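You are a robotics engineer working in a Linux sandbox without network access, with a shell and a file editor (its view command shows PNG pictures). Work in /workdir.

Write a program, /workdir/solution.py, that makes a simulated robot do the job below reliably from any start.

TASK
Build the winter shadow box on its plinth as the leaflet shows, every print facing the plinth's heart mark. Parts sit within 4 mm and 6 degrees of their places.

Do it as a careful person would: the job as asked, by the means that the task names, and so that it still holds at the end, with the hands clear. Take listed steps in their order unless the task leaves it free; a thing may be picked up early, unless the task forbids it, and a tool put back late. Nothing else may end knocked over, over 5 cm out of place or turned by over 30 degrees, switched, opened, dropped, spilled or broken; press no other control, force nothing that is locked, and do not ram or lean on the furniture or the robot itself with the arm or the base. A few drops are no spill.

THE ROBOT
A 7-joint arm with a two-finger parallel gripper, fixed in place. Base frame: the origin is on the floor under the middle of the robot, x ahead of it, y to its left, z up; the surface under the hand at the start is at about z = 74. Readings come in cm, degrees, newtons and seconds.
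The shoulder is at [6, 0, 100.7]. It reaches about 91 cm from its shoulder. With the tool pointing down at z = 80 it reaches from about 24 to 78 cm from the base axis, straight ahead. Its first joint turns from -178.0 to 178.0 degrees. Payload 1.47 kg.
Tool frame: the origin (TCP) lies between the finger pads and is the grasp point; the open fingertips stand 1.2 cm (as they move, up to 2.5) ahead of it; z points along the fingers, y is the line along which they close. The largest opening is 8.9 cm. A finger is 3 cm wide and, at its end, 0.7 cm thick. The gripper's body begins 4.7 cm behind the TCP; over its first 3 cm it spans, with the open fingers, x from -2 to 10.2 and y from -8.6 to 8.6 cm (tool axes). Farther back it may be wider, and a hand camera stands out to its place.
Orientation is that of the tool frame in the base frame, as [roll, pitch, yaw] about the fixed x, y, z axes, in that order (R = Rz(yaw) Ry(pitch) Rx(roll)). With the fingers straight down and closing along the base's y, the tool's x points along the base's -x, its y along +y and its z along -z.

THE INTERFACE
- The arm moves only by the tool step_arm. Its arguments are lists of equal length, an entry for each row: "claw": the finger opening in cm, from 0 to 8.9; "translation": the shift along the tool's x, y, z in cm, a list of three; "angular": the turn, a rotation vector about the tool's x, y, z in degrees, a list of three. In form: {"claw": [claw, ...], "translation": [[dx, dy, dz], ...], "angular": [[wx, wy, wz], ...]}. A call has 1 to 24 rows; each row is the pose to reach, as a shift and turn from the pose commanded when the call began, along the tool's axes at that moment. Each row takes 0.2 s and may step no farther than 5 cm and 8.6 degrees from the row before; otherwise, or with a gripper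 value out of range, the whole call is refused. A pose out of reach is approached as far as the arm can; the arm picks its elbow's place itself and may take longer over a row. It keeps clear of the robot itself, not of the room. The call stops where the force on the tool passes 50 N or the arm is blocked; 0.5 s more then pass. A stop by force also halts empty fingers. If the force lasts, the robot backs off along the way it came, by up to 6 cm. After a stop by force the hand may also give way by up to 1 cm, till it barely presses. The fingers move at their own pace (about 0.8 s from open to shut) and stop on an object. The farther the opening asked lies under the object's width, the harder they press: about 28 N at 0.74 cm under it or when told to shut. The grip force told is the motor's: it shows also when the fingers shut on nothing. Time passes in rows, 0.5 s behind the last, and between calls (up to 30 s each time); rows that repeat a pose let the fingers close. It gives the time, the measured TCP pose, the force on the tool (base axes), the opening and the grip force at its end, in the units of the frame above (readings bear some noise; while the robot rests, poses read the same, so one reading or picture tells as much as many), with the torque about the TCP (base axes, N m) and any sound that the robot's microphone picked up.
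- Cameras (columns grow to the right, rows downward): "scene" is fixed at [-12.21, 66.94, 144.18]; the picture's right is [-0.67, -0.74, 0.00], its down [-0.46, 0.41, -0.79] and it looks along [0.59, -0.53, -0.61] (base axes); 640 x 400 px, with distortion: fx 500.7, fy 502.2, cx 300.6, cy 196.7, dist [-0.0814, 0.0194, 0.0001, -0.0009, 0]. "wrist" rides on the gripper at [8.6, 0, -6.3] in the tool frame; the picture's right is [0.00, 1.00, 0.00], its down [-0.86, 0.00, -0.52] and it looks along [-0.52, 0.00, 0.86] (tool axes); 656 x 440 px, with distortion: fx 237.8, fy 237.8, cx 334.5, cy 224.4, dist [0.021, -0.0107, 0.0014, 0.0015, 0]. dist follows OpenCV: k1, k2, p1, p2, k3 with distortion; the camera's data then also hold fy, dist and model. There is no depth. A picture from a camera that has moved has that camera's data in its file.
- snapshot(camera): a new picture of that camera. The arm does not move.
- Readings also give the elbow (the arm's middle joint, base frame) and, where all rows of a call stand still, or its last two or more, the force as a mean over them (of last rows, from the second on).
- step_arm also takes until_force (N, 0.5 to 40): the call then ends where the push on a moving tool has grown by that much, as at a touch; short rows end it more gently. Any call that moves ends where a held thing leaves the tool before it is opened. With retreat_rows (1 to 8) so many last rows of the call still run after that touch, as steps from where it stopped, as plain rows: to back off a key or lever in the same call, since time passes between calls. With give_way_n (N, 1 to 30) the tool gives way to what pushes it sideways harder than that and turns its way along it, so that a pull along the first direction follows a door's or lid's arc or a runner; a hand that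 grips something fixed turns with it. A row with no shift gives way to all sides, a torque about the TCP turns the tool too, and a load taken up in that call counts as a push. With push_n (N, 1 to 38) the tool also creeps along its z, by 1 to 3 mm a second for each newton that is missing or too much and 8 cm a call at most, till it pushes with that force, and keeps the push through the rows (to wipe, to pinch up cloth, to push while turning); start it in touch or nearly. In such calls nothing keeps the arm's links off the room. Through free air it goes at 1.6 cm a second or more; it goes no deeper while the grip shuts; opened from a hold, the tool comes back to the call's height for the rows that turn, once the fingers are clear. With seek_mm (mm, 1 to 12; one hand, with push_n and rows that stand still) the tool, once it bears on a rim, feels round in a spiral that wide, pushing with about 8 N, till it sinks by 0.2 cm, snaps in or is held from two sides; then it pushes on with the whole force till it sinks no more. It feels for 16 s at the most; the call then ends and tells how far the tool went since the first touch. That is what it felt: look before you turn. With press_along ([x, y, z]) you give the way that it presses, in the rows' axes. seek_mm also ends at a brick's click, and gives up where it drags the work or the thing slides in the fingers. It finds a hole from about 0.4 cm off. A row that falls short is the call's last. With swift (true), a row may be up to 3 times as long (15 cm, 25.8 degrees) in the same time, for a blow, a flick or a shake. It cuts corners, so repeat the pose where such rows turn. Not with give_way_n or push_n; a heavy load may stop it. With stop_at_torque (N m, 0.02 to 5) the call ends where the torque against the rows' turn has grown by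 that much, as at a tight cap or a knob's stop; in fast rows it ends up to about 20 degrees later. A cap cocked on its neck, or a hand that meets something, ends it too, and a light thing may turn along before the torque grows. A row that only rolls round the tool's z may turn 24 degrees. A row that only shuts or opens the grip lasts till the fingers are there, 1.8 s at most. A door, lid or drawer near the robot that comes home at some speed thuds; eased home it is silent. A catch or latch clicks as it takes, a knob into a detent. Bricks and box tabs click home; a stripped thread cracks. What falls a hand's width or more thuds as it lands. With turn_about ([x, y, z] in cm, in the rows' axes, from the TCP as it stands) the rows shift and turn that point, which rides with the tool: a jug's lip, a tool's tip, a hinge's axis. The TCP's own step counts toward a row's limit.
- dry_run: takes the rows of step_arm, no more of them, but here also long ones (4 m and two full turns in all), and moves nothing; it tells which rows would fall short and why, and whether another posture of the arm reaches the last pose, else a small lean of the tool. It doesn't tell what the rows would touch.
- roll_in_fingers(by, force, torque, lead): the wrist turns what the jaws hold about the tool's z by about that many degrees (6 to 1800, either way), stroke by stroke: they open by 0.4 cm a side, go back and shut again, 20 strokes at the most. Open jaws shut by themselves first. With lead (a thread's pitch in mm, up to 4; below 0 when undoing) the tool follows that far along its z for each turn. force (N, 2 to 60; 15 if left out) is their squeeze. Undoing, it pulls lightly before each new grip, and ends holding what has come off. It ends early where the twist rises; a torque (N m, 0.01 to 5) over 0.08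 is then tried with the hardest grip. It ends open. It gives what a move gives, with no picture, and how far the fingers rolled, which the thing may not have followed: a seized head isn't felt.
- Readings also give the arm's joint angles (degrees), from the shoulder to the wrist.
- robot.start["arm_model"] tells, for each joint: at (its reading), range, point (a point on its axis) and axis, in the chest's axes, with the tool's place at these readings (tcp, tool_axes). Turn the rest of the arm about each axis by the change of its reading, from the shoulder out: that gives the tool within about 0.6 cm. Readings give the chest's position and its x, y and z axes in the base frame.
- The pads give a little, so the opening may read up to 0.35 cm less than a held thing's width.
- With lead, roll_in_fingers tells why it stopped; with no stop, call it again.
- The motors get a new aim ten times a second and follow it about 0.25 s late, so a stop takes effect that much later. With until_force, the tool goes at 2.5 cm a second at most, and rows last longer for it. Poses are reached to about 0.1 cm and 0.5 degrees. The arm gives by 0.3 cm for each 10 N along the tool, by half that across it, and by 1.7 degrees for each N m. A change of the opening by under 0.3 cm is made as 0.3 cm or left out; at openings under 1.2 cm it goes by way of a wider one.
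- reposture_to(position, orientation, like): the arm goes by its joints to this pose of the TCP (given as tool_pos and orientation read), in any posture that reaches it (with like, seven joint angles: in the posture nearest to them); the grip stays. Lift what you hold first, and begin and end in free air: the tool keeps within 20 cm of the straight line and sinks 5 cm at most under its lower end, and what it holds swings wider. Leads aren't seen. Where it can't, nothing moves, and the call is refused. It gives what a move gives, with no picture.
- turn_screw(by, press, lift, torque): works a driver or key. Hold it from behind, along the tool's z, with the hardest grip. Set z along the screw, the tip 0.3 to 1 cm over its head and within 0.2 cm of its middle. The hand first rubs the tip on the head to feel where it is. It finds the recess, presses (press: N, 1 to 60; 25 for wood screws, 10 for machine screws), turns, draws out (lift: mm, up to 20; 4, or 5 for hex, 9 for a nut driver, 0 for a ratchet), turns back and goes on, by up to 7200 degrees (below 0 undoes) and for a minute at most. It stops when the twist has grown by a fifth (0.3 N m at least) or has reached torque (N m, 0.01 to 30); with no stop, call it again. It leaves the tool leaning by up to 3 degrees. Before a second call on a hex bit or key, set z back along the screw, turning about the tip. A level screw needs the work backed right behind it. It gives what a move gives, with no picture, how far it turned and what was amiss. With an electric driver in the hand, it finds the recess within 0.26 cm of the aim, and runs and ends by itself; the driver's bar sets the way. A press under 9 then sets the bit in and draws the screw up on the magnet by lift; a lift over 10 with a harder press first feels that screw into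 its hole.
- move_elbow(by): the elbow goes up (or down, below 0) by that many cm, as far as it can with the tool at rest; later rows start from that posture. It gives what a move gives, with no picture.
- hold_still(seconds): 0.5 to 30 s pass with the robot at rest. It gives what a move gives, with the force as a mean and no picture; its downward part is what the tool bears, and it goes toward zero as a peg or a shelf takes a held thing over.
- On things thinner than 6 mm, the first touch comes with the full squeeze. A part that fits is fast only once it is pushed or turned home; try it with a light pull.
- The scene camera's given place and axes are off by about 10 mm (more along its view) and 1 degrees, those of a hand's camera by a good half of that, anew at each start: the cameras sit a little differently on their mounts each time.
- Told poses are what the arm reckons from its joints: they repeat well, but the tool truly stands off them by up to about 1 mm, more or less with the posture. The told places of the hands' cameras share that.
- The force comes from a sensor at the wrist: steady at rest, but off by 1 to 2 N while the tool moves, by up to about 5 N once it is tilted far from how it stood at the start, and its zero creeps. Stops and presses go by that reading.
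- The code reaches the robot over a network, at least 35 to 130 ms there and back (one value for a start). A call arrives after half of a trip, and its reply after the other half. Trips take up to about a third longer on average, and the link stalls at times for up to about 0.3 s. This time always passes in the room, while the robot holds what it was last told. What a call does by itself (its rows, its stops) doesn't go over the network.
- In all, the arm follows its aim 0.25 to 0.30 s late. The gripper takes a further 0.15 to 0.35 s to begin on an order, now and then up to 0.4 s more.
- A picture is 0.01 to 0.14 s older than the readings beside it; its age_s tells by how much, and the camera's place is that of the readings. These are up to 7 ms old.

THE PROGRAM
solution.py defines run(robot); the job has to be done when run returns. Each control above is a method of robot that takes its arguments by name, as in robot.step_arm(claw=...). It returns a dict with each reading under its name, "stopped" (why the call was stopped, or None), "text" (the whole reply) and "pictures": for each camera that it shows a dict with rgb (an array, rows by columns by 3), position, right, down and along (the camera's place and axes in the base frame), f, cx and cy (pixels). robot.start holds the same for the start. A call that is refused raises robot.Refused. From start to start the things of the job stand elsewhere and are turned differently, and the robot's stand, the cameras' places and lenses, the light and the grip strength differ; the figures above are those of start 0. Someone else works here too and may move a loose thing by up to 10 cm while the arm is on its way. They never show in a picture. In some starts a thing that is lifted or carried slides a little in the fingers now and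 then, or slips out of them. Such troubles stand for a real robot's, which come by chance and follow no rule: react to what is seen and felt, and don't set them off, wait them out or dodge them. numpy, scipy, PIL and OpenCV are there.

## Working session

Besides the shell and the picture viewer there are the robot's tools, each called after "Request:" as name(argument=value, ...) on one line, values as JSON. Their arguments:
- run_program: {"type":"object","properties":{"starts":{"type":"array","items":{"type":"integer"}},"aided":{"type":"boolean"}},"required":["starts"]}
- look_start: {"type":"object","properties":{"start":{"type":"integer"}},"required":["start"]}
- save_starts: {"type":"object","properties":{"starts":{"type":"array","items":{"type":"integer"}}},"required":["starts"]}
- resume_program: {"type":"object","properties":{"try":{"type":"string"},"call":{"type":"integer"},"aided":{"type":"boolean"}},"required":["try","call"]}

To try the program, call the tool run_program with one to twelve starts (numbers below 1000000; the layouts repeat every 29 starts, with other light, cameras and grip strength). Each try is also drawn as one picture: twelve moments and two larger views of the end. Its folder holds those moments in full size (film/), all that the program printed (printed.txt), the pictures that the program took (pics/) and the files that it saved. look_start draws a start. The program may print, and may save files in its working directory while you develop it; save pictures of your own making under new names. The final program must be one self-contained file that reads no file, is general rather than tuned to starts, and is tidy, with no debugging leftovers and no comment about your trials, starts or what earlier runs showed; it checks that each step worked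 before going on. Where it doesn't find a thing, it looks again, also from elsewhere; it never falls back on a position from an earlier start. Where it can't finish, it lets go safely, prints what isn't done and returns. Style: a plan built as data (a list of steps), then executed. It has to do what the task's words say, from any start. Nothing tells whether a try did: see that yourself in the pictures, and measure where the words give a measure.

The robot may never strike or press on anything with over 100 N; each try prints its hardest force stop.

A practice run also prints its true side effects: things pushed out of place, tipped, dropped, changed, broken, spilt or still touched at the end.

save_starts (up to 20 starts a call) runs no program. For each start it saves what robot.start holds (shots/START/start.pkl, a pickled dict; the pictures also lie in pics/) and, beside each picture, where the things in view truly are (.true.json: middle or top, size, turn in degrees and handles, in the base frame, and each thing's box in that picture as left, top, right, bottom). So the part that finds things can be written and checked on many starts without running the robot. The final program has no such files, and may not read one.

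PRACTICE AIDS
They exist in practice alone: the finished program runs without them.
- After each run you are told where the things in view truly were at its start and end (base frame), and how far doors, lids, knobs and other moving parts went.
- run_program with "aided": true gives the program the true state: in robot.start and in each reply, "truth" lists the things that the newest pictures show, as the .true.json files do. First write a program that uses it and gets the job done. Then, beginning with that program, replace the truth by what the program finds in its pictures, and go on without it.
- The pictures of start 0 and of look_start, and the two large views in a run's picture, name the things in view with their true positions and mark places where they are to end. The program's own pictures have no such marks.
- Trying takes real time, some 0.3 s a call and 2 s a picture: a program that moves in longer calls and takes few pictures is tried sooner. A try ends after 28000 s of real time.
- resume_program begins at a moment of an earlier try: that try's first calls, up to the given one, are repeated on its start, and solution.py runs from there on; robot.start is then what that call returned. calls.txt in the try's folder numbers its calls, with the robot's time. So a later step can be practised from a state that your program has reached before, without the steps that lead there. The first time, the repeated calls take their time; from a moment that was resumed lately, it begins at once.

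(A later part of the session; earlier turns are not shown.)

Request:
run_program(starts=[49,43,44,67,69,74], aided=true)

```text
start 49: the program crashed; ended at 41 s after 27 calls; force stops 0; side effects: scene snowman is still touched; picture: runs/017_start49/film.png
truly, at the start (base frame, cm): night sky panel middle [56.7, 46.5, 80.5], turned -90.0 degrees; snowy hills panel middle [48.2, 46.5, 78.9], turned -90.0 degrees; village panel middle [43.7, 46.5, 78.7], turned -90.0 degrees; fir tree middle [38.2, 50.5, 78.2], turned -90.0 degrees; snowman middle [38.2, 42.5, 78.0], turned -90.0 degrees; side wall middle [51.7, 7.5, 80.5], turned -90.0 degrees; side wall middle [56.7, 7.5, 80.5], turned -90.0 degrees; window frame middle [52.5, 46.5, 80.5], turned -90.0 degrees; heart topper middle [32.7, 50.5, 77.8], turned -90.0 degrees; round topper middle [32.7, 42.5, 77.8], turned -90.0 degrees; battery tea light middle [60.7, 17.2, 76.8], turned -53.0 degrees; shadow box lid middle [38.2, 7.5, 76.4], turned -90.0 degrees; slotted plinth middle [41.2, 27.0, 76.0], turned -90.0 degrees; shadow box kit board middle [44.2, 27.0, 75.3], turned -90.0 degrees
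truly, at the end (base frame, cm): night sky panel middle [56.7, 46.5, 80.5], turned -90.0 degrees; snowy hills panel middle [48.2, 46.5, 78.9], turned -90.0 degrees; village panel middle [43.7, 46.5, 78.7], turned -90.0 degrees; fir tree middle [38.2, 50.5, 78.2], turned -90.0 degrees; snowman middle [38.2, 42.5, 78.0], turned -90.0 degrees; side wall middle [51.7, 7.5, 80.5], turned -90.0 degrees; side wall middle [56.7, 7.5, 80.5], turned -90.0 degrees; window frame middle [52.5, 46.5, 80.5], turned -90.0 degrees; heart topper middle [32.7, 50.5, 77.8], turned -90.0 degrees; round topper middle [32.7, 42.5, 77.8], turned -90.0 degrees; battery tea light middle [60.7, 17.2, 76.8], turned -53.0 degrees; shadow box lid middle [38.2, 7.5, 76.4], turned -90.0 degrees; shadow box kit board middle [44.2, 27.0, 75.3], turned -90.0 degrees; slotted plinth middle [41.2, 27.0, 76.0], turned -90.0 degrees; t-shirt basket middle [65.2, 68.0, 77.2], turned 0.0 degrees; yellow t-shirt middle [66.3, 68.3, 77.7], its own corners (two of the hem, then the upper outer ends) [[67.8, 63.5, 74.5], [61.8, 65.2, 74.6], [57.6, 68.1, 74.5], [67.6, 71.8, 74.6]], the middle of its top edge [61.8, 66.5, 79.1], 18% lying open
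Traceback (most recent call last):
  File "solution.py", line 1129, in run
    try: _run(Proxy())
         ~~~~^^^^^^^^^
  File "solution.py", line 1050, in run
    if not carry_out(builder, step, robot):
           ~~~~~~~~~^^^^^^^^^^^^^^^^^^^^^^
  File "solution.py", line 1120, in co
    def co(b,step,rb): say('==',step.title,b.arm.reply['time']);return _co(b,step,rb)
                                                                       ~~~^^^^^^^^^^^
  File "solution.py", line 1038, in carry_out
    step.action(builder, *step.arguments)
    ~~~~~~~~~~~^^^^^^^^^^^^^^^^^^^^^^^^^^
  File "solution.py", line 879, in insert_panel
    self.take(panel, station, hold, panel.opening, THICKNESS, 4.8)
    ~~~~~~~~~^^^^^^^^^^^^^^^^^^^^^^^^^^^^^^^^^^^^^^^^^^^^^^^^^^^^^
  File "solution.py", line 1082, in g
    try: r=f(*a,**k)
           ~^^^^^^^^
  File "solution.py", line 799, in take
    self.carry(raised(frame, TAB + 0.9), step=0.6)
    ~~~~~~~~~~^^^^^^^^^^^^^^^^^^^^^^^^^^^^^^^^^^^^
  File "solution.py", line 1082, in g
    try: r=f(*a,**k)
           ~^^^^^^^^
  File "solution.py", line 1113, in carry
    if WATCH and len(b.load.way)==1: inhand(b,'')
                                     ~~~~~~^^^^^^
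  File "solution.py", line 1109, in inhand
    if not hasattr(l,'p'): l.t0=r['time']
                                ~^^^^^^^^
KeyError: 'time'

start 43: the program crashed; ended at 40 s after 27 calls; force stops 0; side effects: scene snowman is still touched; picture: runs/017_start43/film.png
truly, at the start (base frame, cm): night sky panel middle [61.7, 36.5, 80.5], turned -90.0 degrees; snowy hills panel middle [53.2, 36.5, 78.9], turned -90.0 degrees; village panel middle [48.7, 36.5, 78.7], turned -90.0 degrees; fir tree middle [43.2, 40.5, 78.2], turned -90.0 degrees; snowman middle [43.2, 32.5, 78.0], turned -90.0 degrees; side wall middle [56.7, -2.5, 80.5], turned -90.0 degrees; side wall middle [61.7, -2.5, 80.5], turned -90.0 degrees; window frame middle [57.5, 36.5, 80.5], turned -90.0 degrees; heart topper middle [37.7, 40.5, 77.8], turned -90.0 degrees; round topper middle [37.7, 32.5, 77.8], turned -90.0 degrees; battery tea light middle [35.1, 26.1, 77.3], turned -162.0 degrees; shadow box lid middle [41.5, -9.3, 76.4], turned -140.0 degrees; slotted plinth middle [46.2, 17.0, 76.0], turned -90.0 degrees; shadow box kit board middle [49.2, 17.0, 75.3], turned -90.0 degrees
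truly, at the end (base frame, cm): night sky panel middle [61.7, 36.5, 80.5], turned -90.0 degrees; snowy hills panel middle [53.2, 36.5, 78.9], turned -90.0 degrees; village panel middle [48.7, 36.5, 78.7], turned -90.0 degrees; fir tree middle [43.2, 40.5, 78.2], turned -90.0 degrees; snowman middle [43.1, 32.5, 78.1], turned -89.0 degrees; side wall middle [56.7, -2.5, 80.5], turned -90.0 degrees; side wall middle [61.7, -2.5, 80.5], turned -90.0 degrees; window frame middle [57.5, 36.5, 80.5], turned -90.0 degrees; heart topper middle [37.7, 40.5, 77.8], turned -90.0 degrees; round topper middle [37.7, 32.5, 77.8], turned -90.0 degrees; battery tea light middle [35.1, 26.1, 77.3], turned -162.0 degrees; shadow box lid middle [41.5, -9.3, 76.4], turned -140.0 degrees; shadow box kit board middle [49.2, 17.0, 75.3], turned -90.0 degrees; slotted plinth middle [46.2, 17.0, 76.0], turned -90.0 degrees; t-shirt basket middle [70.2, 58.0, 77.2], turned 0.0 degrees; yellow t-shirt middle [71.3, 58.3, 77.7], its own corners (two of the hem, then the upper outer ends) [[72.8, 53.5, 74.5], [66.8, 55.2, 74.6], [62.6, 58.1, 74.5], [72.6, 61.8, 74.6]], the middle of its top edge [66.8, 56.5, 79.1], 18% lying open
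Traceback (most recent call last):
  File "solution.py", line 1129, in run
    try: _run(Proxy())
         ~~~~^^^^^^^^^
  File "solution.py", line 1050, in run
    if not carry_out(builder, step, robot):
           ~~~~~~~~~^^^^^^^^^^^^^^^^^^^^^^
  File "solution.py", line 1120, in co
    def co(b,step,rb): say('==',step.title,b.arm.reply['time']);return _co(b,step,rb)
                                                                       ~~~^^^^^^^^^^^
  File "solution.py", line 1038, in carry_out
    step.action(builder, *step.arguments)
    ~~~~~~~~~~~^^^^^^^^^^^^^^^^^^^^^^^^^^
  File "solution.py", line 879, in insert_panel
    self.take(panel, station, hold, panel.opening, THICKNESS, 4.8)
    ~~~~~~~~~^^^^^^^^^^^^^^^^^^^^^^^^^^^^^^^^^^^^^^^^^^^^^^^^^^^^^
  File "solution.py", line 1082, in g
    try: r=f(*a,**k)
           ~^^^^^^^^
  File "solution.py", line 799, in take
    self.carry(raised(frame, TAB + 0.9), step=0.6)
    ~~~~~~~~~~^^^^^^^^^^^^^^^^^^^^^^^^^^^^^^^^^^^^
  File "solution.py", line 1082, in g
    try: r=f(*a,**k)
           ~^^^^^^^^
  File "solution.py", line 1113, in carry
    if WATCH and len(b.load.way)==1: inhand(b,'')
                                     ~~~~~~^^^^^^
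  File "solution.py", line 1109, in inhand
    if not hasattr(l,'p'): l.t0=r['time']
                                ~^^^^^^^^
KeyError: 'time'

start 44: the program crashed; ended at 44 s after 27 calls; force stops 0; side effects: scene snowman is still touched; picture: runs/017_start44/film.png
truly, at the start (base frame, cm): night sky panel middle [51.7, 41.5, 80.5], turned -90.0 degrees; snowy hills panel middle [43.2, 41.5, 78.9], turned -90.0 degrees; village panel middle [38.7, 41.5, 78.7], turned -90.0 degrees; fir tree middle [33.2, 45.5, 78.2], turned -90.0 degrees; snowman middle [33.2, 37.5, 78.0], turned -90.0 degrees; side wall middle [46.7, 2.5, 80.5], turned -90.0 degrees; side wall middle [51.7, 2.5, 80.5], turned -90.0 degrees; window frame middle [47.5, 41.5, 80.5], turned -90.0 degrees; heart topper middle [27.7, 45.5, 77.8], turned -90.0 degrees; round topper middle [27.7, 37.5, 77.8], turned -90.0 degrees; battery tea light middle [58.7, 15.3, 75.8], turned 90.0 degrees; shadow box lid middle [29.7, 4.2, 76.4], turned -162.0 degrees; folded teal t-shirt middle [58.2, -18.4, 77.0], turned -89.0 degrees; slotted plinth middle [36.2, 22.0, 76.0], turned -90.0 degrees; folded teal t-shirt middle [58.8, -17.8, 75.0], turned -91.0 degrees; shadow box kit board middle [39.2, 22.0, 75.3], turned -90.0 degrees
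truly, at the end (base frame, cm): night sky panel middle [51.7, 41.5, 80.5], turned -90.0 degrees; snowy hills panel middle [43.2, 41.5, 78.9], turned -90.0 degrees; village panel middle [38.7, 41.5, 78.7], turned -90.0 degrees; fir tree middle [33.2, 45.5, 78.2], turned -90.0 degrees; snowman middle [33.2, 37.5, 78.1], turned -90.0 degrees; side wall middle [51.7, 2.5, 80.5], turned -90.0 degrees; window frame middle [47.5, 41.5, 80.5], turned -90.0 degrees; heart topper middle [27.7, 45.5, 77.8], turned -90.0 degrees; round topper middle [27.7, 37.5, 77.8], turned -90.0 degrees; battery tea light middle [58.7, 15.3, 75.8], turned 90.0 degrees; shadow box lid middle [29.7, 4.2, 76.4], turned -162.0 degrees; shadow box kit board middle [39.2, 22.0, 75.3], turned -90.0 degrees; slotted plinth middle [36.2, 22.0, 76.0], turned -90.0 degrees; t-shirt basket middle [60.2, 63.0, 77.2], turned 0.0 degrees; yellow t-shirt middle [61.3, 63.3, 77.7], its own corners (two of the hem, then the upper outer ends) [[62.8, 58.5, 74.5], [56.8, 60.2, 74.6], [52.6, 63.1, 74.5], [62.6, 66.8, 74.6]], the middle of its top edge [56.8, 61.5, 79.1], 18% lying open; shadow box leaflet middle [73.0, 25.2, 87.3], turned -91.0 degrees
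Traceback (most recent call last):
  File "solution.py", line 1129, in run
    try: _run(Proxy())
         ~~~~^^^^^^^^^
  File "solution.py", line 1050, in run
    if not carry_out(builder, step, robot):
           ~~~~~~~~~^^^^^^^^^^^^^^^^^^^^^^
  File "solution.py", line 1120, in co
    def co(b,step,rb): say('==',step.title,b.arm.reply['time']);return _co(b,step,rb)
                                                                       ~~~^^^^^^^^^^^
  File "solution.py", line 1038, in carry_out
    step.action(builder, *step.arguments)
    ~~~~~~~~~~~^^^^^^^^^^^^^^^^^^^^^^^^^^
  File "solution.py", line 879, in insert_panel
    self.take(panel, station, hold, panel.opening, THICKNESS, 4.8)
    ~~~~~~~~~^^^^^^^^^^^^^^^^^^^^^^^^^^^^^^^^^^^^^^^^^^^^^^^^^^^^^
  File "solution.py", line 1082, in g
    try: r=f(*a,**k)
           ~^^^^^^^^
  File "solution.py", line 799, in take
    self.carry(raised(frame, TAB + 0.9), step=0.6)
    ~~~~~~~~~~^^^^^^^^^^^^^^^^^^^^^^^^^^^^^^^^^^^^
  File "solution.py", line 1082, in g
    try: r=f(*a,**k)
           ~^^^^^^^^
  File "solution.py", line 1113, in carry
    if WATCH and len(b.load.way)==1: inhand(b,'')
                                     ~~~~~~^^^^^^
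  File "solution.py", line 1109, in inhand
    if not hasattr(l,'p'): l.t0=r['time']
                                ~^^^^^^^^
KeyError: 'time'

start 67: the program crashed; ended at 42 s after 27 calls; force stops 0; side effects: scene snowman is still touched; picture: runs/017_start67/film.png
truly, at the start (base frame, cm): night sky panel middle [61.7, 46.5, 80.5], turned -90.0 degrees; snowy hills panel middle [53.2, 46.5, 78.9], turned -90.0 degrees; village panel middle [48.7, 46.5, 78.7], turned -90.0 degrees; fir tree middle [43.2, 50.5, 78.2], turned -90.0 degrees; snowman middle [43.2, 42.5, 78.0], turned -90.0 degrees; side wall middle [56.7, 7.5, 80.5], turned -90.0 degrees; side wall middle [61.7, 7.5, 80.5], turned -90.0 degrees; window frame middle [57.5, 46.5, 80.5], turned -90.0 degrees; heart topper middle [37.7, 50.5, 77.8], turned -90.0 degrees; round topper middle [37.7, 42.5, 77.8], turned -90.0 degrees; battery tea light middle [59.3, 21.7, 77.3], turned -106.0 degrees; shadow box lid middle [38.3, 1.6, 76.2], turned 5.0 degrees; slotted plinth middle [46.2, 27.0, 76.0], turned -90.0 degrees; shadow box kit board middle [49.2, 27.0, 75.3], turned -90.0 degrees; shadow box leaflet middle [79.3, 23.0, 87.3], turned -96.0 degrees
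truly, at the end (base frame, cm): night sky panel middle [61.7, 46.5, 80.5], turned -90.0 degrees; snowy hills panel middle [53.2, 46.5, 78.9], turned -90.0 degrees; village panel middle [48.7, 46.5, 78.7], turned -90.0 degrees; fir tree middle [43.2, 50.5, 78.2], turned -90.0 degrees; snowman middle [43.2, 42.5, 78.1], turned -90.0 degrees; side wall middle [56.7, 7.5, 80.5], turned -90.0 degrees; side wall middle [61.7, 7.5, 80.5], turned -90.0 degrees; window frame middle [57.5, 46.5, 80.5], turned -90.0 degrees; heart topper middle [37.7, 50.5, 77.8], turned -90.0 degrees; round topper middle [37.7, 42.5, 77.8], turned -90.0 degrees; battery tea light middle [59.3, 21.7, 77.3], turned -106.0 degrees; shadow box lid middle [38.3, 1.6, 76.2], turned 5.0 degrees; shadow box kit board middle [49.2, 27.0, 75.3], turned -90.0 degrees; slotted plinth middle [46.2, 27.0, 76.0], turned -90.0 degrees; t-shirt basket middle [70.2, 68.0, 77.2], turned 0.0 degrees; yellow t-shirt middle [71.4, 68.3, 77.7], its own corners (two of the hem, then the upper outer ends) [[72.8, 63.4, 74.5], [66.8, 65.2, 74.6], [62.7, 68.1, 74.5], [72.7, 71.8, 74.6]], the middle of its top edge [66.8, 66.5, 79.1], 18% lying open
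Traceback (most recent call last):
  File "solution.py", line 1129, in run
    try: _run(Proxy())
         ~~~~^^^^^^^^^
  File "solution.py", line 1050, in run
    if not carry_out(builder, step, robot):
           ~~~~~~~~~^^^^^^^^^^^^^^^^^^^^^^
  File "solution.py", line 1120, in co
    def co(b,step,rb): say('==',step.title,b.arm.reply['time']);return _co(b,step,rb)
                                                                       ~~~^^^^^^^^^^^
  File "solution.py", line 1038, in carry_out
    step.action(builder, *step.arguments)
    ~~~~~~~~~~~^^^^^^^^^^^^^^^^^^^^^^^^^^
  File "solution.py", line 879, in insert_panel
    self.take(panel, station, hold, panel.opening, THICKNESS, 4.8)
    ~~~~~~~~~^^^^^^^^^^^^^^^^^^^^^^^^^^^^^^^^^^^^^^^^^^^^^^^^^^^^^
  File "solution.py", line 1082, in g
    try: r=f(*a,**k)
           ~^^^^^^^^
  File "solution.py", line 799, in take
    self.carry(raised(frame, TAB + 0.9), step=0.6)
    ~~~~~~~~~~^^^^^^^^^^^^^^^^^^^^^^^^^^^^^^^^^^^^
  File "solution.py", line 1082, in g
    try: r=f(*a,**k)
           ~^^^^^^^^
  File "solution.py", line 1113, in carry
    if WATCH and len(b.load.way)==1: inhand(b,'')
                                     ~~~~~~^^^^^^
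  File "solution.py", line 1109, in inhand
    if not hasattr(l,'p'): l.t0=r['time']
                                ~^^^^^^^^
KeyError: 'time'

start 69: the program crashed; ended at 43 s after 27 calls; force stops 0; side effects: scene snowman is still touched; picture: runs/017_start69/film.png
truly, at the start (base frame, cm): night sky panel middle [61.7, 51.5, 80.5], turned -90.0 degrees; snowy hills panel middle [53.2, 51.5, 78.9], turned -90.0 degrees; village panel middle [48.7, 51.5, 78.7], turned -90.0 degrees; fir tree middle [43.2, 55.5, 78.2], turned -90.0 degrees; snowman middle [43.2, 47.5, 78.0], turned -90.0 degrees; side wall middle [56.7, 12.5, 80.5], turned -90.0 degrees; side wall middle [61.7, 12.5, 80.5], turned -90.0 degrees; window frame middle [57.5, 51.5, 80.5], turned -90.0 degrees; heart topper middle [37.7, 55.5, 77.8], turned -90.0 degrees; round topper middle [37.7, 47.5, 77.8], turned -90.0 degrees; battery tea light middle [62.1, 35.0, 77.3], turned 45.0 degrees; shadow box lid middle [41.4, 6.8, 76.4], turned -84.0 degrees; slotted plinth middle [46.2, 32.0, 76.0], turned -90.0 degrees; folded teal t-shirt middle [68.2, -8.4, 77.0], turned -89.0 degrees; folded teal t-shirt middle [68.8, -7.8, 75.0], turned -91.0 degrees; shadow box kit board middle [49.2, 32.0, 75.3], turned -90.0 degrees
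truly, at the end (base frame, cm): night sky panel middle [61.7, 51.5, 80.5], turned -90.0 degrees; snowy hills panel middle [53.2, 51.5, 78.9], turned -90.0 degrees; village panel middle [48.7, 51.5, 78.7], turned -90.0 degrees; fir tree middle [43.2, 55.5, 78.2], turned -90.0 degrees; snowman middle [43.2, 47.5, 78.1], turned -90.0 degrees; side wall middle [56.7, 12.5, 80.5], turned -90.0 degrees; side wall middle [61.7, 12.5, 80.5], turned -90.0 degrees; window frame middle [57.5, 51.5, 80.5], turned -90.0 degrees; heart topper middle [37.7, 55.5, 77.8], turned -90.0 degrees; round topper middle [37.7, 47.5, 77.8], turned -90.0 degrees; battery tea light middle [62.1, 35.0, 77.3], turned 45.0 degrees; shadow box lid middle [41.4, 6.8, 76.4], turned -84.0 degrees; shadow box kit board middle [49.2, 32.0, 75.3], turned -90.0 degrees; slotted plinth middle [46.2, 32.0, 76.0], turned -90.0 degrees; t-shirt basket middle [70.2, 73.0, 77.2], turned 0.0 degrees; yellow t-shirt middle [71.3, 73.3, 77.7], its own corners (two of the hem, then the upper outer ends) [[72.8, 68.5, 74.5], [66.8, 70.2, 74.6], [62.6, 73.1, 74.5], [72.6, 76.8, 74.6]], the middle of its top edge [66.8, 71.5, 79.1], 18% lying open
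Traceback (most recent call last):
  File "solution.py", line 1129, in run
    try: _run(Proxy())
         ~~~~^^^^^^^^^
  File "solution.py", line 1050, in run
    if not carry_out(builder, step, robot):
           ~~~~~~~~~^^^^^^^^^^^^^^^^^^^^^^
  File "solution.py", line 1120, in co
    def co(b,step,rb): say('==',step.title,b.arm.reply['time']);return _co(b,step,rb)
                                                                       ~~~^^^^^^^^^^^
  File "solution.py", line 1038, in carry_out
    step.action(builder, *step.arguments)
    ~~~~~~~~~~~^^^^^^^^^^^^^^^^^^^^^^^^^^
  File "solution.py", line 879, in insert_panel
    self.take(panel, station, hold, panel.opening, THICKNESS, 4.8)
    ~~~~~~~~~^^^^^^^^^^^^^^^^^^^^^^^^^^^^^^^^^^^^^^^^^^^^^^^^^^^^^
  File "solution.py", line 1082, in g
    try: r=f(*a,**k)
           ~^^^^^^^^
  File "solution.py", line 799, in take
    self.carry(raised(frame, TAB + 0.9), step=0.6)
    ~~~~~~~~~~^^^^^^^^^^^^^^^^^^^^^^^^^^^^^^^^^^^^
  File "solution.py", line 1082, in g
    try: r=f(*a,**k)
           ~^^^^^^^^
  File "solution.py", line 1113, in carry
    if WATCH and len(b.load.way)==1: inhand(b,'')
                                     ~~~~~~^^^^^^
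  File "solution.py", line 1109, in inhand
    if not hasattr(l,'p'): l.t0=r['time']
                                ~^^^^^^^^
KeyError: 'time'

start 74: the program crashed; ended at 43 s after 27 calls; force stops 0; side effects: scene snowman is still touched; picture: runs/017_start74/film.png
truly, at the start (base frame, cm): night sky panel middle [51.7, 41.5, 80.5], turned -90.0 degrees; snowy hills panel middle [43.2, 41.5, 78.9], turned -90.0 degrees; village panel middle [38.7, 41.5, 78.7], turned -90.0 degrees; fir tree middle [33.2, 45.5, 78.2], turned -90.0 degrees; snowman middle [33.2, 37.5, 78.0], turned -90.0 degrees; side wall middle [46.7, 2.5, 80.5], turned -90.0 degrees; side wall middle [51.7, 2.5, 80.5], turned -90.0 degrees; window frame middle [47.5, 41.5, 80.5], turned -90.0 degrees; heart topper middle [27.7, 45.5, 77.8], turned -90.0 degrees; round topper middle [27.7, 37.5, 77.8], turned -90.0 degrees; battery tea light middle [24.4, 22.4, 77.3], turned 60.0 degrees; shadow box lid middle [30.2, -1.8, 76.4], turned 77.0 degrees; slotted plinth middle [36.2, 22.0, 76.0], turned -90.0 degrees
truly, at the end (base frame, cm): night sky panel middle [51.7, 41.5, 80.5], turned -90.0 degrees; snowy hills panel middle [43.2, 41.5, 78.9], turned -90.0 degrees; village panel middle [38.7, 41.5, 78.7], turned -90.0 degrees; fir tree middle [33.2, 45.5, 78.2], turned -90.0 degrees; snowman middle [33.2, 37.5, 78.1], turned -90.0 degrees; side wall middle [51.7, 2.5, 80.5], turned -90.0 degrees; window frame middle [47.5, 41.5, 80.5], turned -90.0 degrees; heart topper middle [27.7, 45.5, 77.8], turned -90.0 degrees; round topper middle [27.7, 37.5, 77.8], turned -90.0 degrees; battery tea light middle [24.4, 22.4, 77.3], turned 60.0 degrees; shadow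 box lid middle [30.2, -1.8, 76.4], turned 77.0 degrees; shadow box kit board middle [39.2, 22.0, 75.3], turned -90.0 degrees; slotted plinth middle [36.2, 22.0, 76.0], turned -90.0 degrees; t-shirt basket middle [60.2, 63.0, 77.2], turned 0.0 degrees; yellow t-shirt middle [61.3, 63.3, 77.7], its own corners (two of the hem, then the upper outer ends) [[62.8, 58.5, 74.5], [56.8, 60.2, 74.6], [52.6, 63.1, 74.5], [62.6, 66.8, 74.6]], the middle of its top edge [56.8, 61.5, 79.1], 18% lying open; shadow box leaflet middle [69.0, 21.4, 87.3], turned -93.0 degrees
Traceback (most recent call last):
  File "solution.py", line 1129, in run
    try: _run(Proxy())
         ~~~~^^^^^^^^^
  File "solution.py", line 1050, in run
    if not carry_out(builder, step, robot):
           ~~~~~~~~~^^^^^^^^^^^^^^^^^^^^^^
  File "solution.py", line 1120, in co
    def co(b,step,rb): say('==',step.title,b.arm.reply['time']);return _co(b,step,rb)
                                                                       ~~~^^^^^^^^^^^
  File "solution.py", line 1038, in carry_out
    step.action(builder, *step.arguments)
    ~~~~~~~~~~~^^^^^^^^^^^^^^^^^^^^^^^^^^
  File "solution.py", line 879, in insert_panel
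    self.take(panel, station, hold, panel.opening, THICKNESS, 4.8)
    ~~~~~~~~~^^^^^^^^^^^^^^^^^^^^^^^^^^^^^^^^^^^^^^^^^^^^^^^^^^^^^
  File "solution.py", line 1082, in g
    try: r=f(*a,**k)
           ~^^^^^^^^
  File "solution.py", line 799, in take
    self.carry(raised(frame, TAB + 0.9), step=0.6)
    ~~~~~~~~~~^^^^^^^^^^^^^^^^^^^^^^^^^^^^^^^^^^^^
  File "solution.py", line 1082, in g
    try: r=f(*a,**k)
           ~^^^^^^^^
  File "solution.py", line 1113, in carry
    if WATCH and len(b.load.way)==1: inhand(b,'')
                                     ~~~~~~^^^^^^
  File "solution.py", line 1109, in inhand
    if not hasattr(l,'p'): l.t0=r['time']
                                ~^^^^^^^^
KeyError: 'time'
```

```bash
cd /workdir && cat dev/h.py && cat dev/build.sh && cat dev/sum.py && wc -l dev/p*.py
```

```text
# ================= DEV HARNESS
import pickle,time as _t
np.set_printoptions(precision=2,suppress=True,linewidth=220)
_run=run
def run(robot):
    out=open('out.txt','w');LOG=[];S={'truth':{},'t':0,'b':None,'n':0}
    def say(*a): print(f"[{S['n']}]",*a,file=out,flush=True)
    def kit(p): return apply(inverse(S['b'].kit),p) if S['b'] and S['b'].kit is not None else np.array(p)
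    class Proxy:
        start=robot.start;Refused=robot.Refused
        def __getattr__(self,name):
            def call(**k):
                r=getattr(robot,name)(**k);S['n']+=1
                if name=='snapshot':
                    d=r['pictures']['wrist' if 'wrist' in r['pictures'] else 'scene'];d=dict(d,rgb=cv2.imencode('.jpg',d['rgb'][...,::-1],[1,97,cv2.IMWRITE_JPEG_SAMPLING_FACTOR,cv2.IMWRITE_JPEG_SAMPLING_FACTOR_444])[1])
                    LOG.append((S['n'],d,r.get('truth'),S['b'].arm.tool));S['truth']=r.get('truth') or []
                if r.get('stopped') and not ('until_force' in k and 'left the tool' not in r['stopped']): say('STOP',name,r['stopped'],kit(r['tool_pos']),r['contact_force'],r['gripper_width'])
                if name!='snapshot' and name!='dry_run':
                    if np.linalg.norm(r['contact_force'])>9: say('FORCE',r['contact_force'],kit(r['tool_pos']))
                    for w in('leant','thud','crack','sound'):
                        if w in r['text']: say('TEXT',[l for l in r['text'].split('\n') if w in l])
                return r
            return call
    def wrap(owner,name,show):
        f=owner[name] if isinstance(owner,dict) else getattr(owner,name)
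        def g(*a,**k):
            try: r=f(*a,**k)
            except Trouble as e:
                if not hasattr(e,'s'): e.s=1;say('TROUBLE',name,e)
                raise
            show(r,*a);return r
        owner.__setitem__(name,g) if isinstance(owner,dict) else setattr(owner,name,g)
    def near(p):
        c=[t for t in S['truth'] if 'centre' in t and 'board' not in t['name'] and 'plinth' not in t['name']]
        if not c: return ''
        t=min(c,key=lambda t:np.linalg.norm(np.array(t['centre'])[:2]-p[:2])+.3*abs(t['centre'][2]-p[2]));return f"| {t['name']} {kit(t['centre'])} tilt {t['tilt']} yaw {t['yaw']}"
    G=globals()
    wrap(G,'match',lambda r,p,f,s,d:tuple(d) not in(LID.doubt,TEA_LIGHT.doubt) and say('  match',untwist(inverse(f)@r[0]),round(r[1],2),near(r[0][:3,3])))
    wrap(G,'pose_of',lambda r,l,p,c:say('  pose',l.name,len(p),kit(r[0][:3,3]),round(tilt(r[0]),1),round(heading(r[0])),round(r[1],2),near(r[0][:3,3])))
    wrap(G,'measure_plinth',lambda r,p,k:say('plinth',untwist(r[0]),round(r[1],2),untwist(p[0].mount)))
    wrap(G,'find_slots',lambda r,p,f,s,t:s>9 and say('slots',untwist(r[0]),r[1]))
    wrap(Builder,'__init__',lambda r,b,_:S.update(b=b))
    wrap(Builder,'take',lambda r,b,p,f,h,*a:say('took',p.name,b.arm.width,'yaw',round(wrist_yaw(f@h)),'pitch',round(tilt(f@h)),b.arm.reply['joint angles']))
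    wrap(Builder,'set_down',lambda r,b,f:say('  set_down',kit(f[:3,3]),round(tilt(f)),'hold',b.load.hold[:3,3],'yaw',round(wrist_yaw(b.arm.tool)),'pitch',round(tilt(b.arm.tool))))
    wrap(Builder,'lower_in',lambda r,b,f,*a:say('  lower_in',(b.arm.tool-f@b.load.hold)[:3,3],b.arm.force))
    wrap(Builder,'measure_lid',lambda r,b:say('  handle',untwist(inverse(b.kit)@b.handle)))
    def inhand(b,tag):
        r=robot.snapshot(camera='wrist');S['n']+=1;T=r.get('truth')
        if not T or not b.load: return
        key=b.load.part.name.split()[-1];c=[t for t in T if key in t['name'] and 'centre' in t]
        if not c: return
        t=min(c,key=lambda t:np.linalg.norm(np.array(t['centre'])-b.arm.tool[:3,3]));p=apply(inverse(b.arm.tool),t['centre']);l=b.load
        if hasattr(l,'p') and np.linalg.norm(p-l.p)>.25: say('SLIDE',tag,len(l.way),p-l.p,'tilt',t['tilt'],'dt',round(l.t-l.t0,1),round(r['time']-l.t0,1),b.arm.width)
        if not hasattr(l,'p'): l.t0=r['time']
        l.p,l.t=p,r['time']
    _carry=Builder.carry
    def carry(b,*f,**k):
        if WATCH and len(b.load.way)==1: inhand(b,'')
        _carry(b,*f,**k)
        if WATCH and k.get('step',3)>.5: inhand(b,'carry')
    Builder.carry=carry;WATCH=bool(robot.start.get('truth'))
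    wrap(Builder,'carry',lambda *a:0);wrap(Builder,'choose',lambda *a:0);wrap(Builder,'find',lambda *a:0)
    wrap(Arm,'follow',lambda r,a,p:0)
    _co=carry_out
    def co(b,step,rb): say('==',step.title,b.arm.reply['time']);return _co(b,step,rb)
    G['carry_out']=co
    _lg=Builder.let_go
    def lg(b):
        if b.kit is not None:
            b.arm.look();say('let_go',b.holding(),kit(b.arm.tool[:3,3]),near(b.arm.tool[:3,3]))
        _lg(b)
    Builder.let_go=lg
    if 'hook' in G: hook(say,S,robot)
    try: _run(Proxy())
    finally:
        b=S['b'];pickle.dump(dict(log=LOG,K=b.kit,mount=b.arm.mount,board=b.arm.board),open('log.pkl','wb'))
cd /workdir; cat dev/p1_geo.py dev/p2_arm.py dev/p3_vis.py dev/p4_kit.py dev/p5_job.py > solution.py
if [ "$1" = dev ]; then cat dev/h.py $2 >> solution.py; fi
python3 -c "exec(open('solution.py').read())" && wc -l solution.py
# summary of runs: sum.py RUNPREFIX
import sys,glob,re,pickle,numpy as np
np.set_printoptions(precision=2,suppress=True,linewidth=200)
for d in sorted(glob.glob(f'runs/{sys.argv[1]}_*'),key=lambda d:int(d.split('start')[1])):
    L=open(d+'/out.txt').read().split('\n');print('##',d,int(d.split('start')[1])%29,L[2][5:60] if len(L)>2 else '');step=''
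    nom={'snowman':4.65,'fir':4.65,'village':4.75,'snowy':7.5,'night':9.05,'left':9.65,'right':9.65,'window':9.25,'heart':4.45,'round':4.45}
    for i,l in enumerate(L):
        if '==' in l: step=l.split()[4];continue
        show=any(k in l for k in('TROUBLE','STOP','FORCE','TEXT','SLIDE','let_go'))
        if 'took' in l: pitch=int(l.split('pitch')[1].split()[0])
        if 'set_down' in l and step in nom:
            z=float(l.split('hold [')[1].split(']')[0].split()[2])-nom[step]-2.45*(np.cos(np.radians(pitch))-1);show=abs(z)>.25;l+=f' slid {z:.2f}'
        if 'lower_in' in l:
            n=int(l[1:].split(']')[0])-int(L[i-1][1:].split(']')[0]);show=n>6
            l+=f' calls {n}'
        if ' match' in l and step in nom:
            v=l.split('[')[2].split(']');z=float(v[0].split()[2]);q=float(v[1].split()[0]);show=z>.25 or z<-.6 or q<.25
        if show: print('  ',step,re.sub(' +',' ',l)[:230])
   83 dev/p1_geo.py
  156 dev/p2_arm.py
  205 dev/p3_vis.py
  140 dev/p4_kit.py
  469 dev/p5_job.py
 1053 total
```

```bash
cd /workdir && cat dev/p1_geo.py dev/p2_arm.py
```

```text
import math
from collections import namedtuple
from contextlib import suppress
from dataclasses import dataclass

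import cv2
import numpy as np
from scipy.ndimage import gaussian_filter1d, map_coordinates, maximum_filter
from scipy.optimize import least_squares, minimize
from scipy.spatial.transform import Rotation


# ---------------------------------------------------------------- geometry

def pose(rotation=None, place=(0, 0, 0)):
    result = np.eye(4)
    if rotation is not None:
        result[:3, :3] = rotation
    result[:3, 3] = place
    return result


def shift(x=0.0, y=0.0, z=0.0):
    return pose(None, (x, y, z))


def turn(axis, degrees):
    return pose(Rotation.from_euler(axis, degrees, degrees=True).as_matrix())


def twist(six):
    """Pose from a shift (cm) and a rotation vector (degrees)."""
    return pose(Rotation.from_rotvec(six[3:6], degrees=True).as_matrix(), six[:3])


def untwist(frame):
    return np.r_[frame[:3, 3], Rotation.from_matrix(frame[:3, :3]).as_rotvec(degrees=True)]


def inverse(frame):
    return pose(frame[:3, :3].T, -frame[:3, :3].T @ frame[:3, 3])


def apply(frame, points):
    return np.asarray(points, float) @ frame[:3, :3].T + frame[:3, 3]


def unit(vectors):
    vectors = np.asarray(vectors, float)
    return vectors / (np.linalg.norm(vectors, axis=-1, keepdims=True) + 1e-12)


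def heading(frame):
    """Direction of a frame's x axis on the floor, in degrees."""
    return math.degrees(math.atan2(frame[1, 0], frame[0, 0]))


def grid(xs, ys, z=0.0):
    x, y = np.meshgrid(xs, ys, indexing='ij')
    return np.stack([x, y, np.full_like(x, z)], -1)


def tilt(frame):
    """Angle between a frame's z axis and the vertical, up or down, in degrees."""
    return math.degrees(math.acos(min(1.0, abs(frame[2, 2]))))


def circle(radius, z, count=16):
    angles = np.arange(count) * 2 * np.pi / count
    return np.c_[radius * np.cos(angles), radius * np.sin(angles), np.full(count, z)]


def corners_of(low, high):
    return np.array([(x, y, z) for x in (low[0], high[0]) for y in (low[1], high[1]) for z in (low[2], high[2])], float)


def gaps(points, boxes):
    """Distance of each point from the nearest box; a box is a frame and two opposite corners in it."""
    nearest = np.full(len(points), np.inf)
    for frame, low, high in boxes:
        local = apply(inverse(frame), points)
        nearest = np.minimum(nearest, np.linalg.norm(local - np.clip(local, low, high), axis=1))
    return nearest


# ---------------------------------------------------------------- the arm

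SHOULDER = np.array([6.0, 0.0, 100.7])
FULL_STRETCH = 62.3


class Trouble(Exception):
    """A step did not work."""


def facing(yaw):
    """Tool pose with the fingers straight down; at yaw 0 they close along y and the camera is behind."""
    return turn('z', yaw) @ pose(np.diag([-1.0, 1.0, -1.0]))


def tip_lead(opening):
    """How far the fingertips stand ahead of the TCP."""
    return 2.5 - 1.3 * ((opening - 1.5) / 7.4) ** 2


def hand_points(opening):
    """Points on the outside of the hand, in the tool frame, and the margin that each should keep."""
    lead = tip_lead(opening)
    fingers = [(x, side * (opening / 2 + min(0.7 + 0.6 * back, 4.15)), lead - back)
               for x in (-1.5, 0, 1.5) for side in (-1, 1) for back in np.arange(0, 10)]
    camera = [(x, y, z) for x in np.linspace(-2, 10.2, 9) for y in (-2, 0, 2) for z in (-4.7, -8)]
    body = [circle(5.5, -back) * (0.65 if back < 17 else 1, 1, 1) for back in range(8, 30, 2)]
    points = np.vstack([fingers, camera, *body])
    return points, np.minimum(0.4 + 0.15 * (lead - points[:, 2]), 1.5)


def stretch(tool):
    """Distance from the shoulder to the wrist at a tool pose."""
    way = apply(tool, (0, 0, -24.7)) - SHOULDER
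    along = way @ tool[:3, 2]
    return math.hypot(along, np.linalg.norm(way - along * tool[:3, 2]) - 7.6)


def raised(frame, height):
    return shift(z=height) @ frame


def at_height(frame, z):
    return raised(frame, z - frame[2, 3])


def wrist_yaw(frame):
    """Yaw of a tool pose, unwrapped to the range that the last joint covers at that place."""
    middle = math.degrees(math.atan2(frame[1, 3], frame[0, 3])) - 180
    turned = frame[:3, :3] @ facing(0)[:3, :3]
    yaw = math.degrees(math.atan2(turned[1, 0] - turned[0, 1], turned[0, 0] + turned[1, 1]))
    return middle + (yaw - middle + 180) % 360 - 180


def between(start, end, step, angle=8.0):
    """Poses from one pose to another; the yaw goes the way that the wrist can turn."""
    yaws = wrist_yaw(start), wrist_yaw(end)
    leans = [untwist(turn('z', -yaw) @ frame @ facing(0))[3:] for yaw, frame in zip(yaws, (start, end))]
    way = end[:3, 3] - start[:3, 3]
    swing = abs(yaws[1] - yaws[0]) + np.linalg.norm(leans[1] - leans[0])
    count = max(1, math.ceil(np.linalg.norm(way) / step), math.ceil(swing / angle))
    return [shift(*(start[:3, 3] + t * way)) @ turn('z', yaws[0] + t * (yaws[1] - yaws[0]))
            @ twist(np.r_[0, 0, 0, leans[0] + t * (leans[1] - leans[0])]) @ facing(0)
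            for t in np.arange(1, count + 1) / count]


class Arm:
    """Moves the tool to poses in the base frame and takes pictures with the hand camera."""

    def __init__(self, robot):
        self.robot, self.mount, self.board = robot, np.eye(4), None
        self.note(robot.start)
        self.aim, self.claw = self.tool, min(8.9, self.width)

    def note(self, reply):
        axes = Rotation.from_euler('xyz', reply['orientation'], degrees=True).as_matrix()
        self.reply, self.tool = reply, pose(axes, reply['tool_pos'])
        self.width, self.force = reply['gripper_width'], np.array(reply['contact_force'])

    def rows(self, poses):
        steps = [untwist(inverse(self.aim) @ frame) for frame in poses]
        return dict(claw=[self.claw] * len(steps), translation=[step[:3].tolist() for step in steps],
                    angular=[step[3:].tolist() for step in steps])

    def follow(self, poses, **options):
        """Runs through the poses; returns why the arm stopped, or None."""
        for first in range(0, len(poses), 24):
            batch = poses[first:first + 24]
            self.note(self.robot.step_arm(**self.rows(batch), **options))
            lag = untwist(inverse(batch[-1]) @ self.tool)
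            short = np.linalg.norm(lag[:3]) > 0.6 or np.linalg.norm(lag[3:]) > 2.5
            if self.reply['stopped'] or short or 'push_n' in options:
                self.aim = self.tool
                if self.reply['stopped'] or 'push_n' not in options:
                    return self.reply['stopped'] or 'out of reach'
            else:
                self.aim = batch[-1] @ twist(0.35 * lag)
        return None

    def move(self, *targets, step=4.0, claw=None):
        """Goes through free air."""
        self.claw = self.claw if claw is None else claw
        poses = [self.aim]
        for target in targets:
            poses += between(poses[-1], target, step)
        stopped = self.follow(poses[1:] + poses[-1:])
        if stopped:
            raise Trouble(f'the arm stopped: {stopped}')

    def feel(self, target, force, step=0.3):
        """Goes slowly towards a pose; true if something is touched on the way."""
        return bool(self.follow(between(self.aim, target, step, 2.0) + [target], until_force=force))

    def travel(self, target, level, claw=None):
        """Goes up to the level, across, and down to the target."""
        start = at_height(self.aim, max(level, self.aim[2, 3]))
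        self.move(start, at_height(target, max(level, target[2, 3])), target, claw=claw)

    def reaches(self, target, level):
        """Whether `travel` would get there, and with some play left in the wrist."""
        bearing = math.degrees(math.atan2(target[1, 3], target[0, 3]))
        if stretch(target) > FULL_STRETCH or abs(wrist_yaw(target) - bearing + 180) > 171:
            return False
        way = between(self.aim, at_height(target, level), 15, 30) + [target]
        return 'would fall short' not in self.robot.dry_run(**self.rows(way))

    def touch(self, target, force=3.0, step=0.15):
        """Goes towards a pose until it meets something twice at the same place; true if it does."""
        met = None
        for _ in range(6):
            if not self.feel(target, force, step):
                return False
            if met is not None and np.linalg.norm(self.tool[:3, 3] - met) < 0.12:
                break
            met = self.tool[:3, 3]
        return True

    def straighten(self, target):
        """Goes to a pose in free air by the joints, to arrive with the elbow straight above the arm."""
        bearing = math.degrees(math.atan2(target[1, 3], target[0, 3] - SHOULDER[0]))
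        self.note(self.robot.reposture_to(
            position=target[:3, 3].tolist(), like=[bearing, 0, 0, 110, 0, 70, bearing - 180 - wrist_yaw(target)],
            orientation=Rotation.from_matrix(target[:3, :3]).as_euler('xyz', degrees=True).tolist()))
        self.aim = self.tool if self.reply['stopped'] else target

    def grip(self, claw):
        self.claw = claw
        aim = self.aim
        self.follow([aim] * 2)
        self.aim = self.aim if self.reply['stopped'] else aim
        return self.width

    def look(self):
        return Picture(self.robot.snapshot(camera='wrist')['pictures']['wrist'], self.mount, self.board)
```

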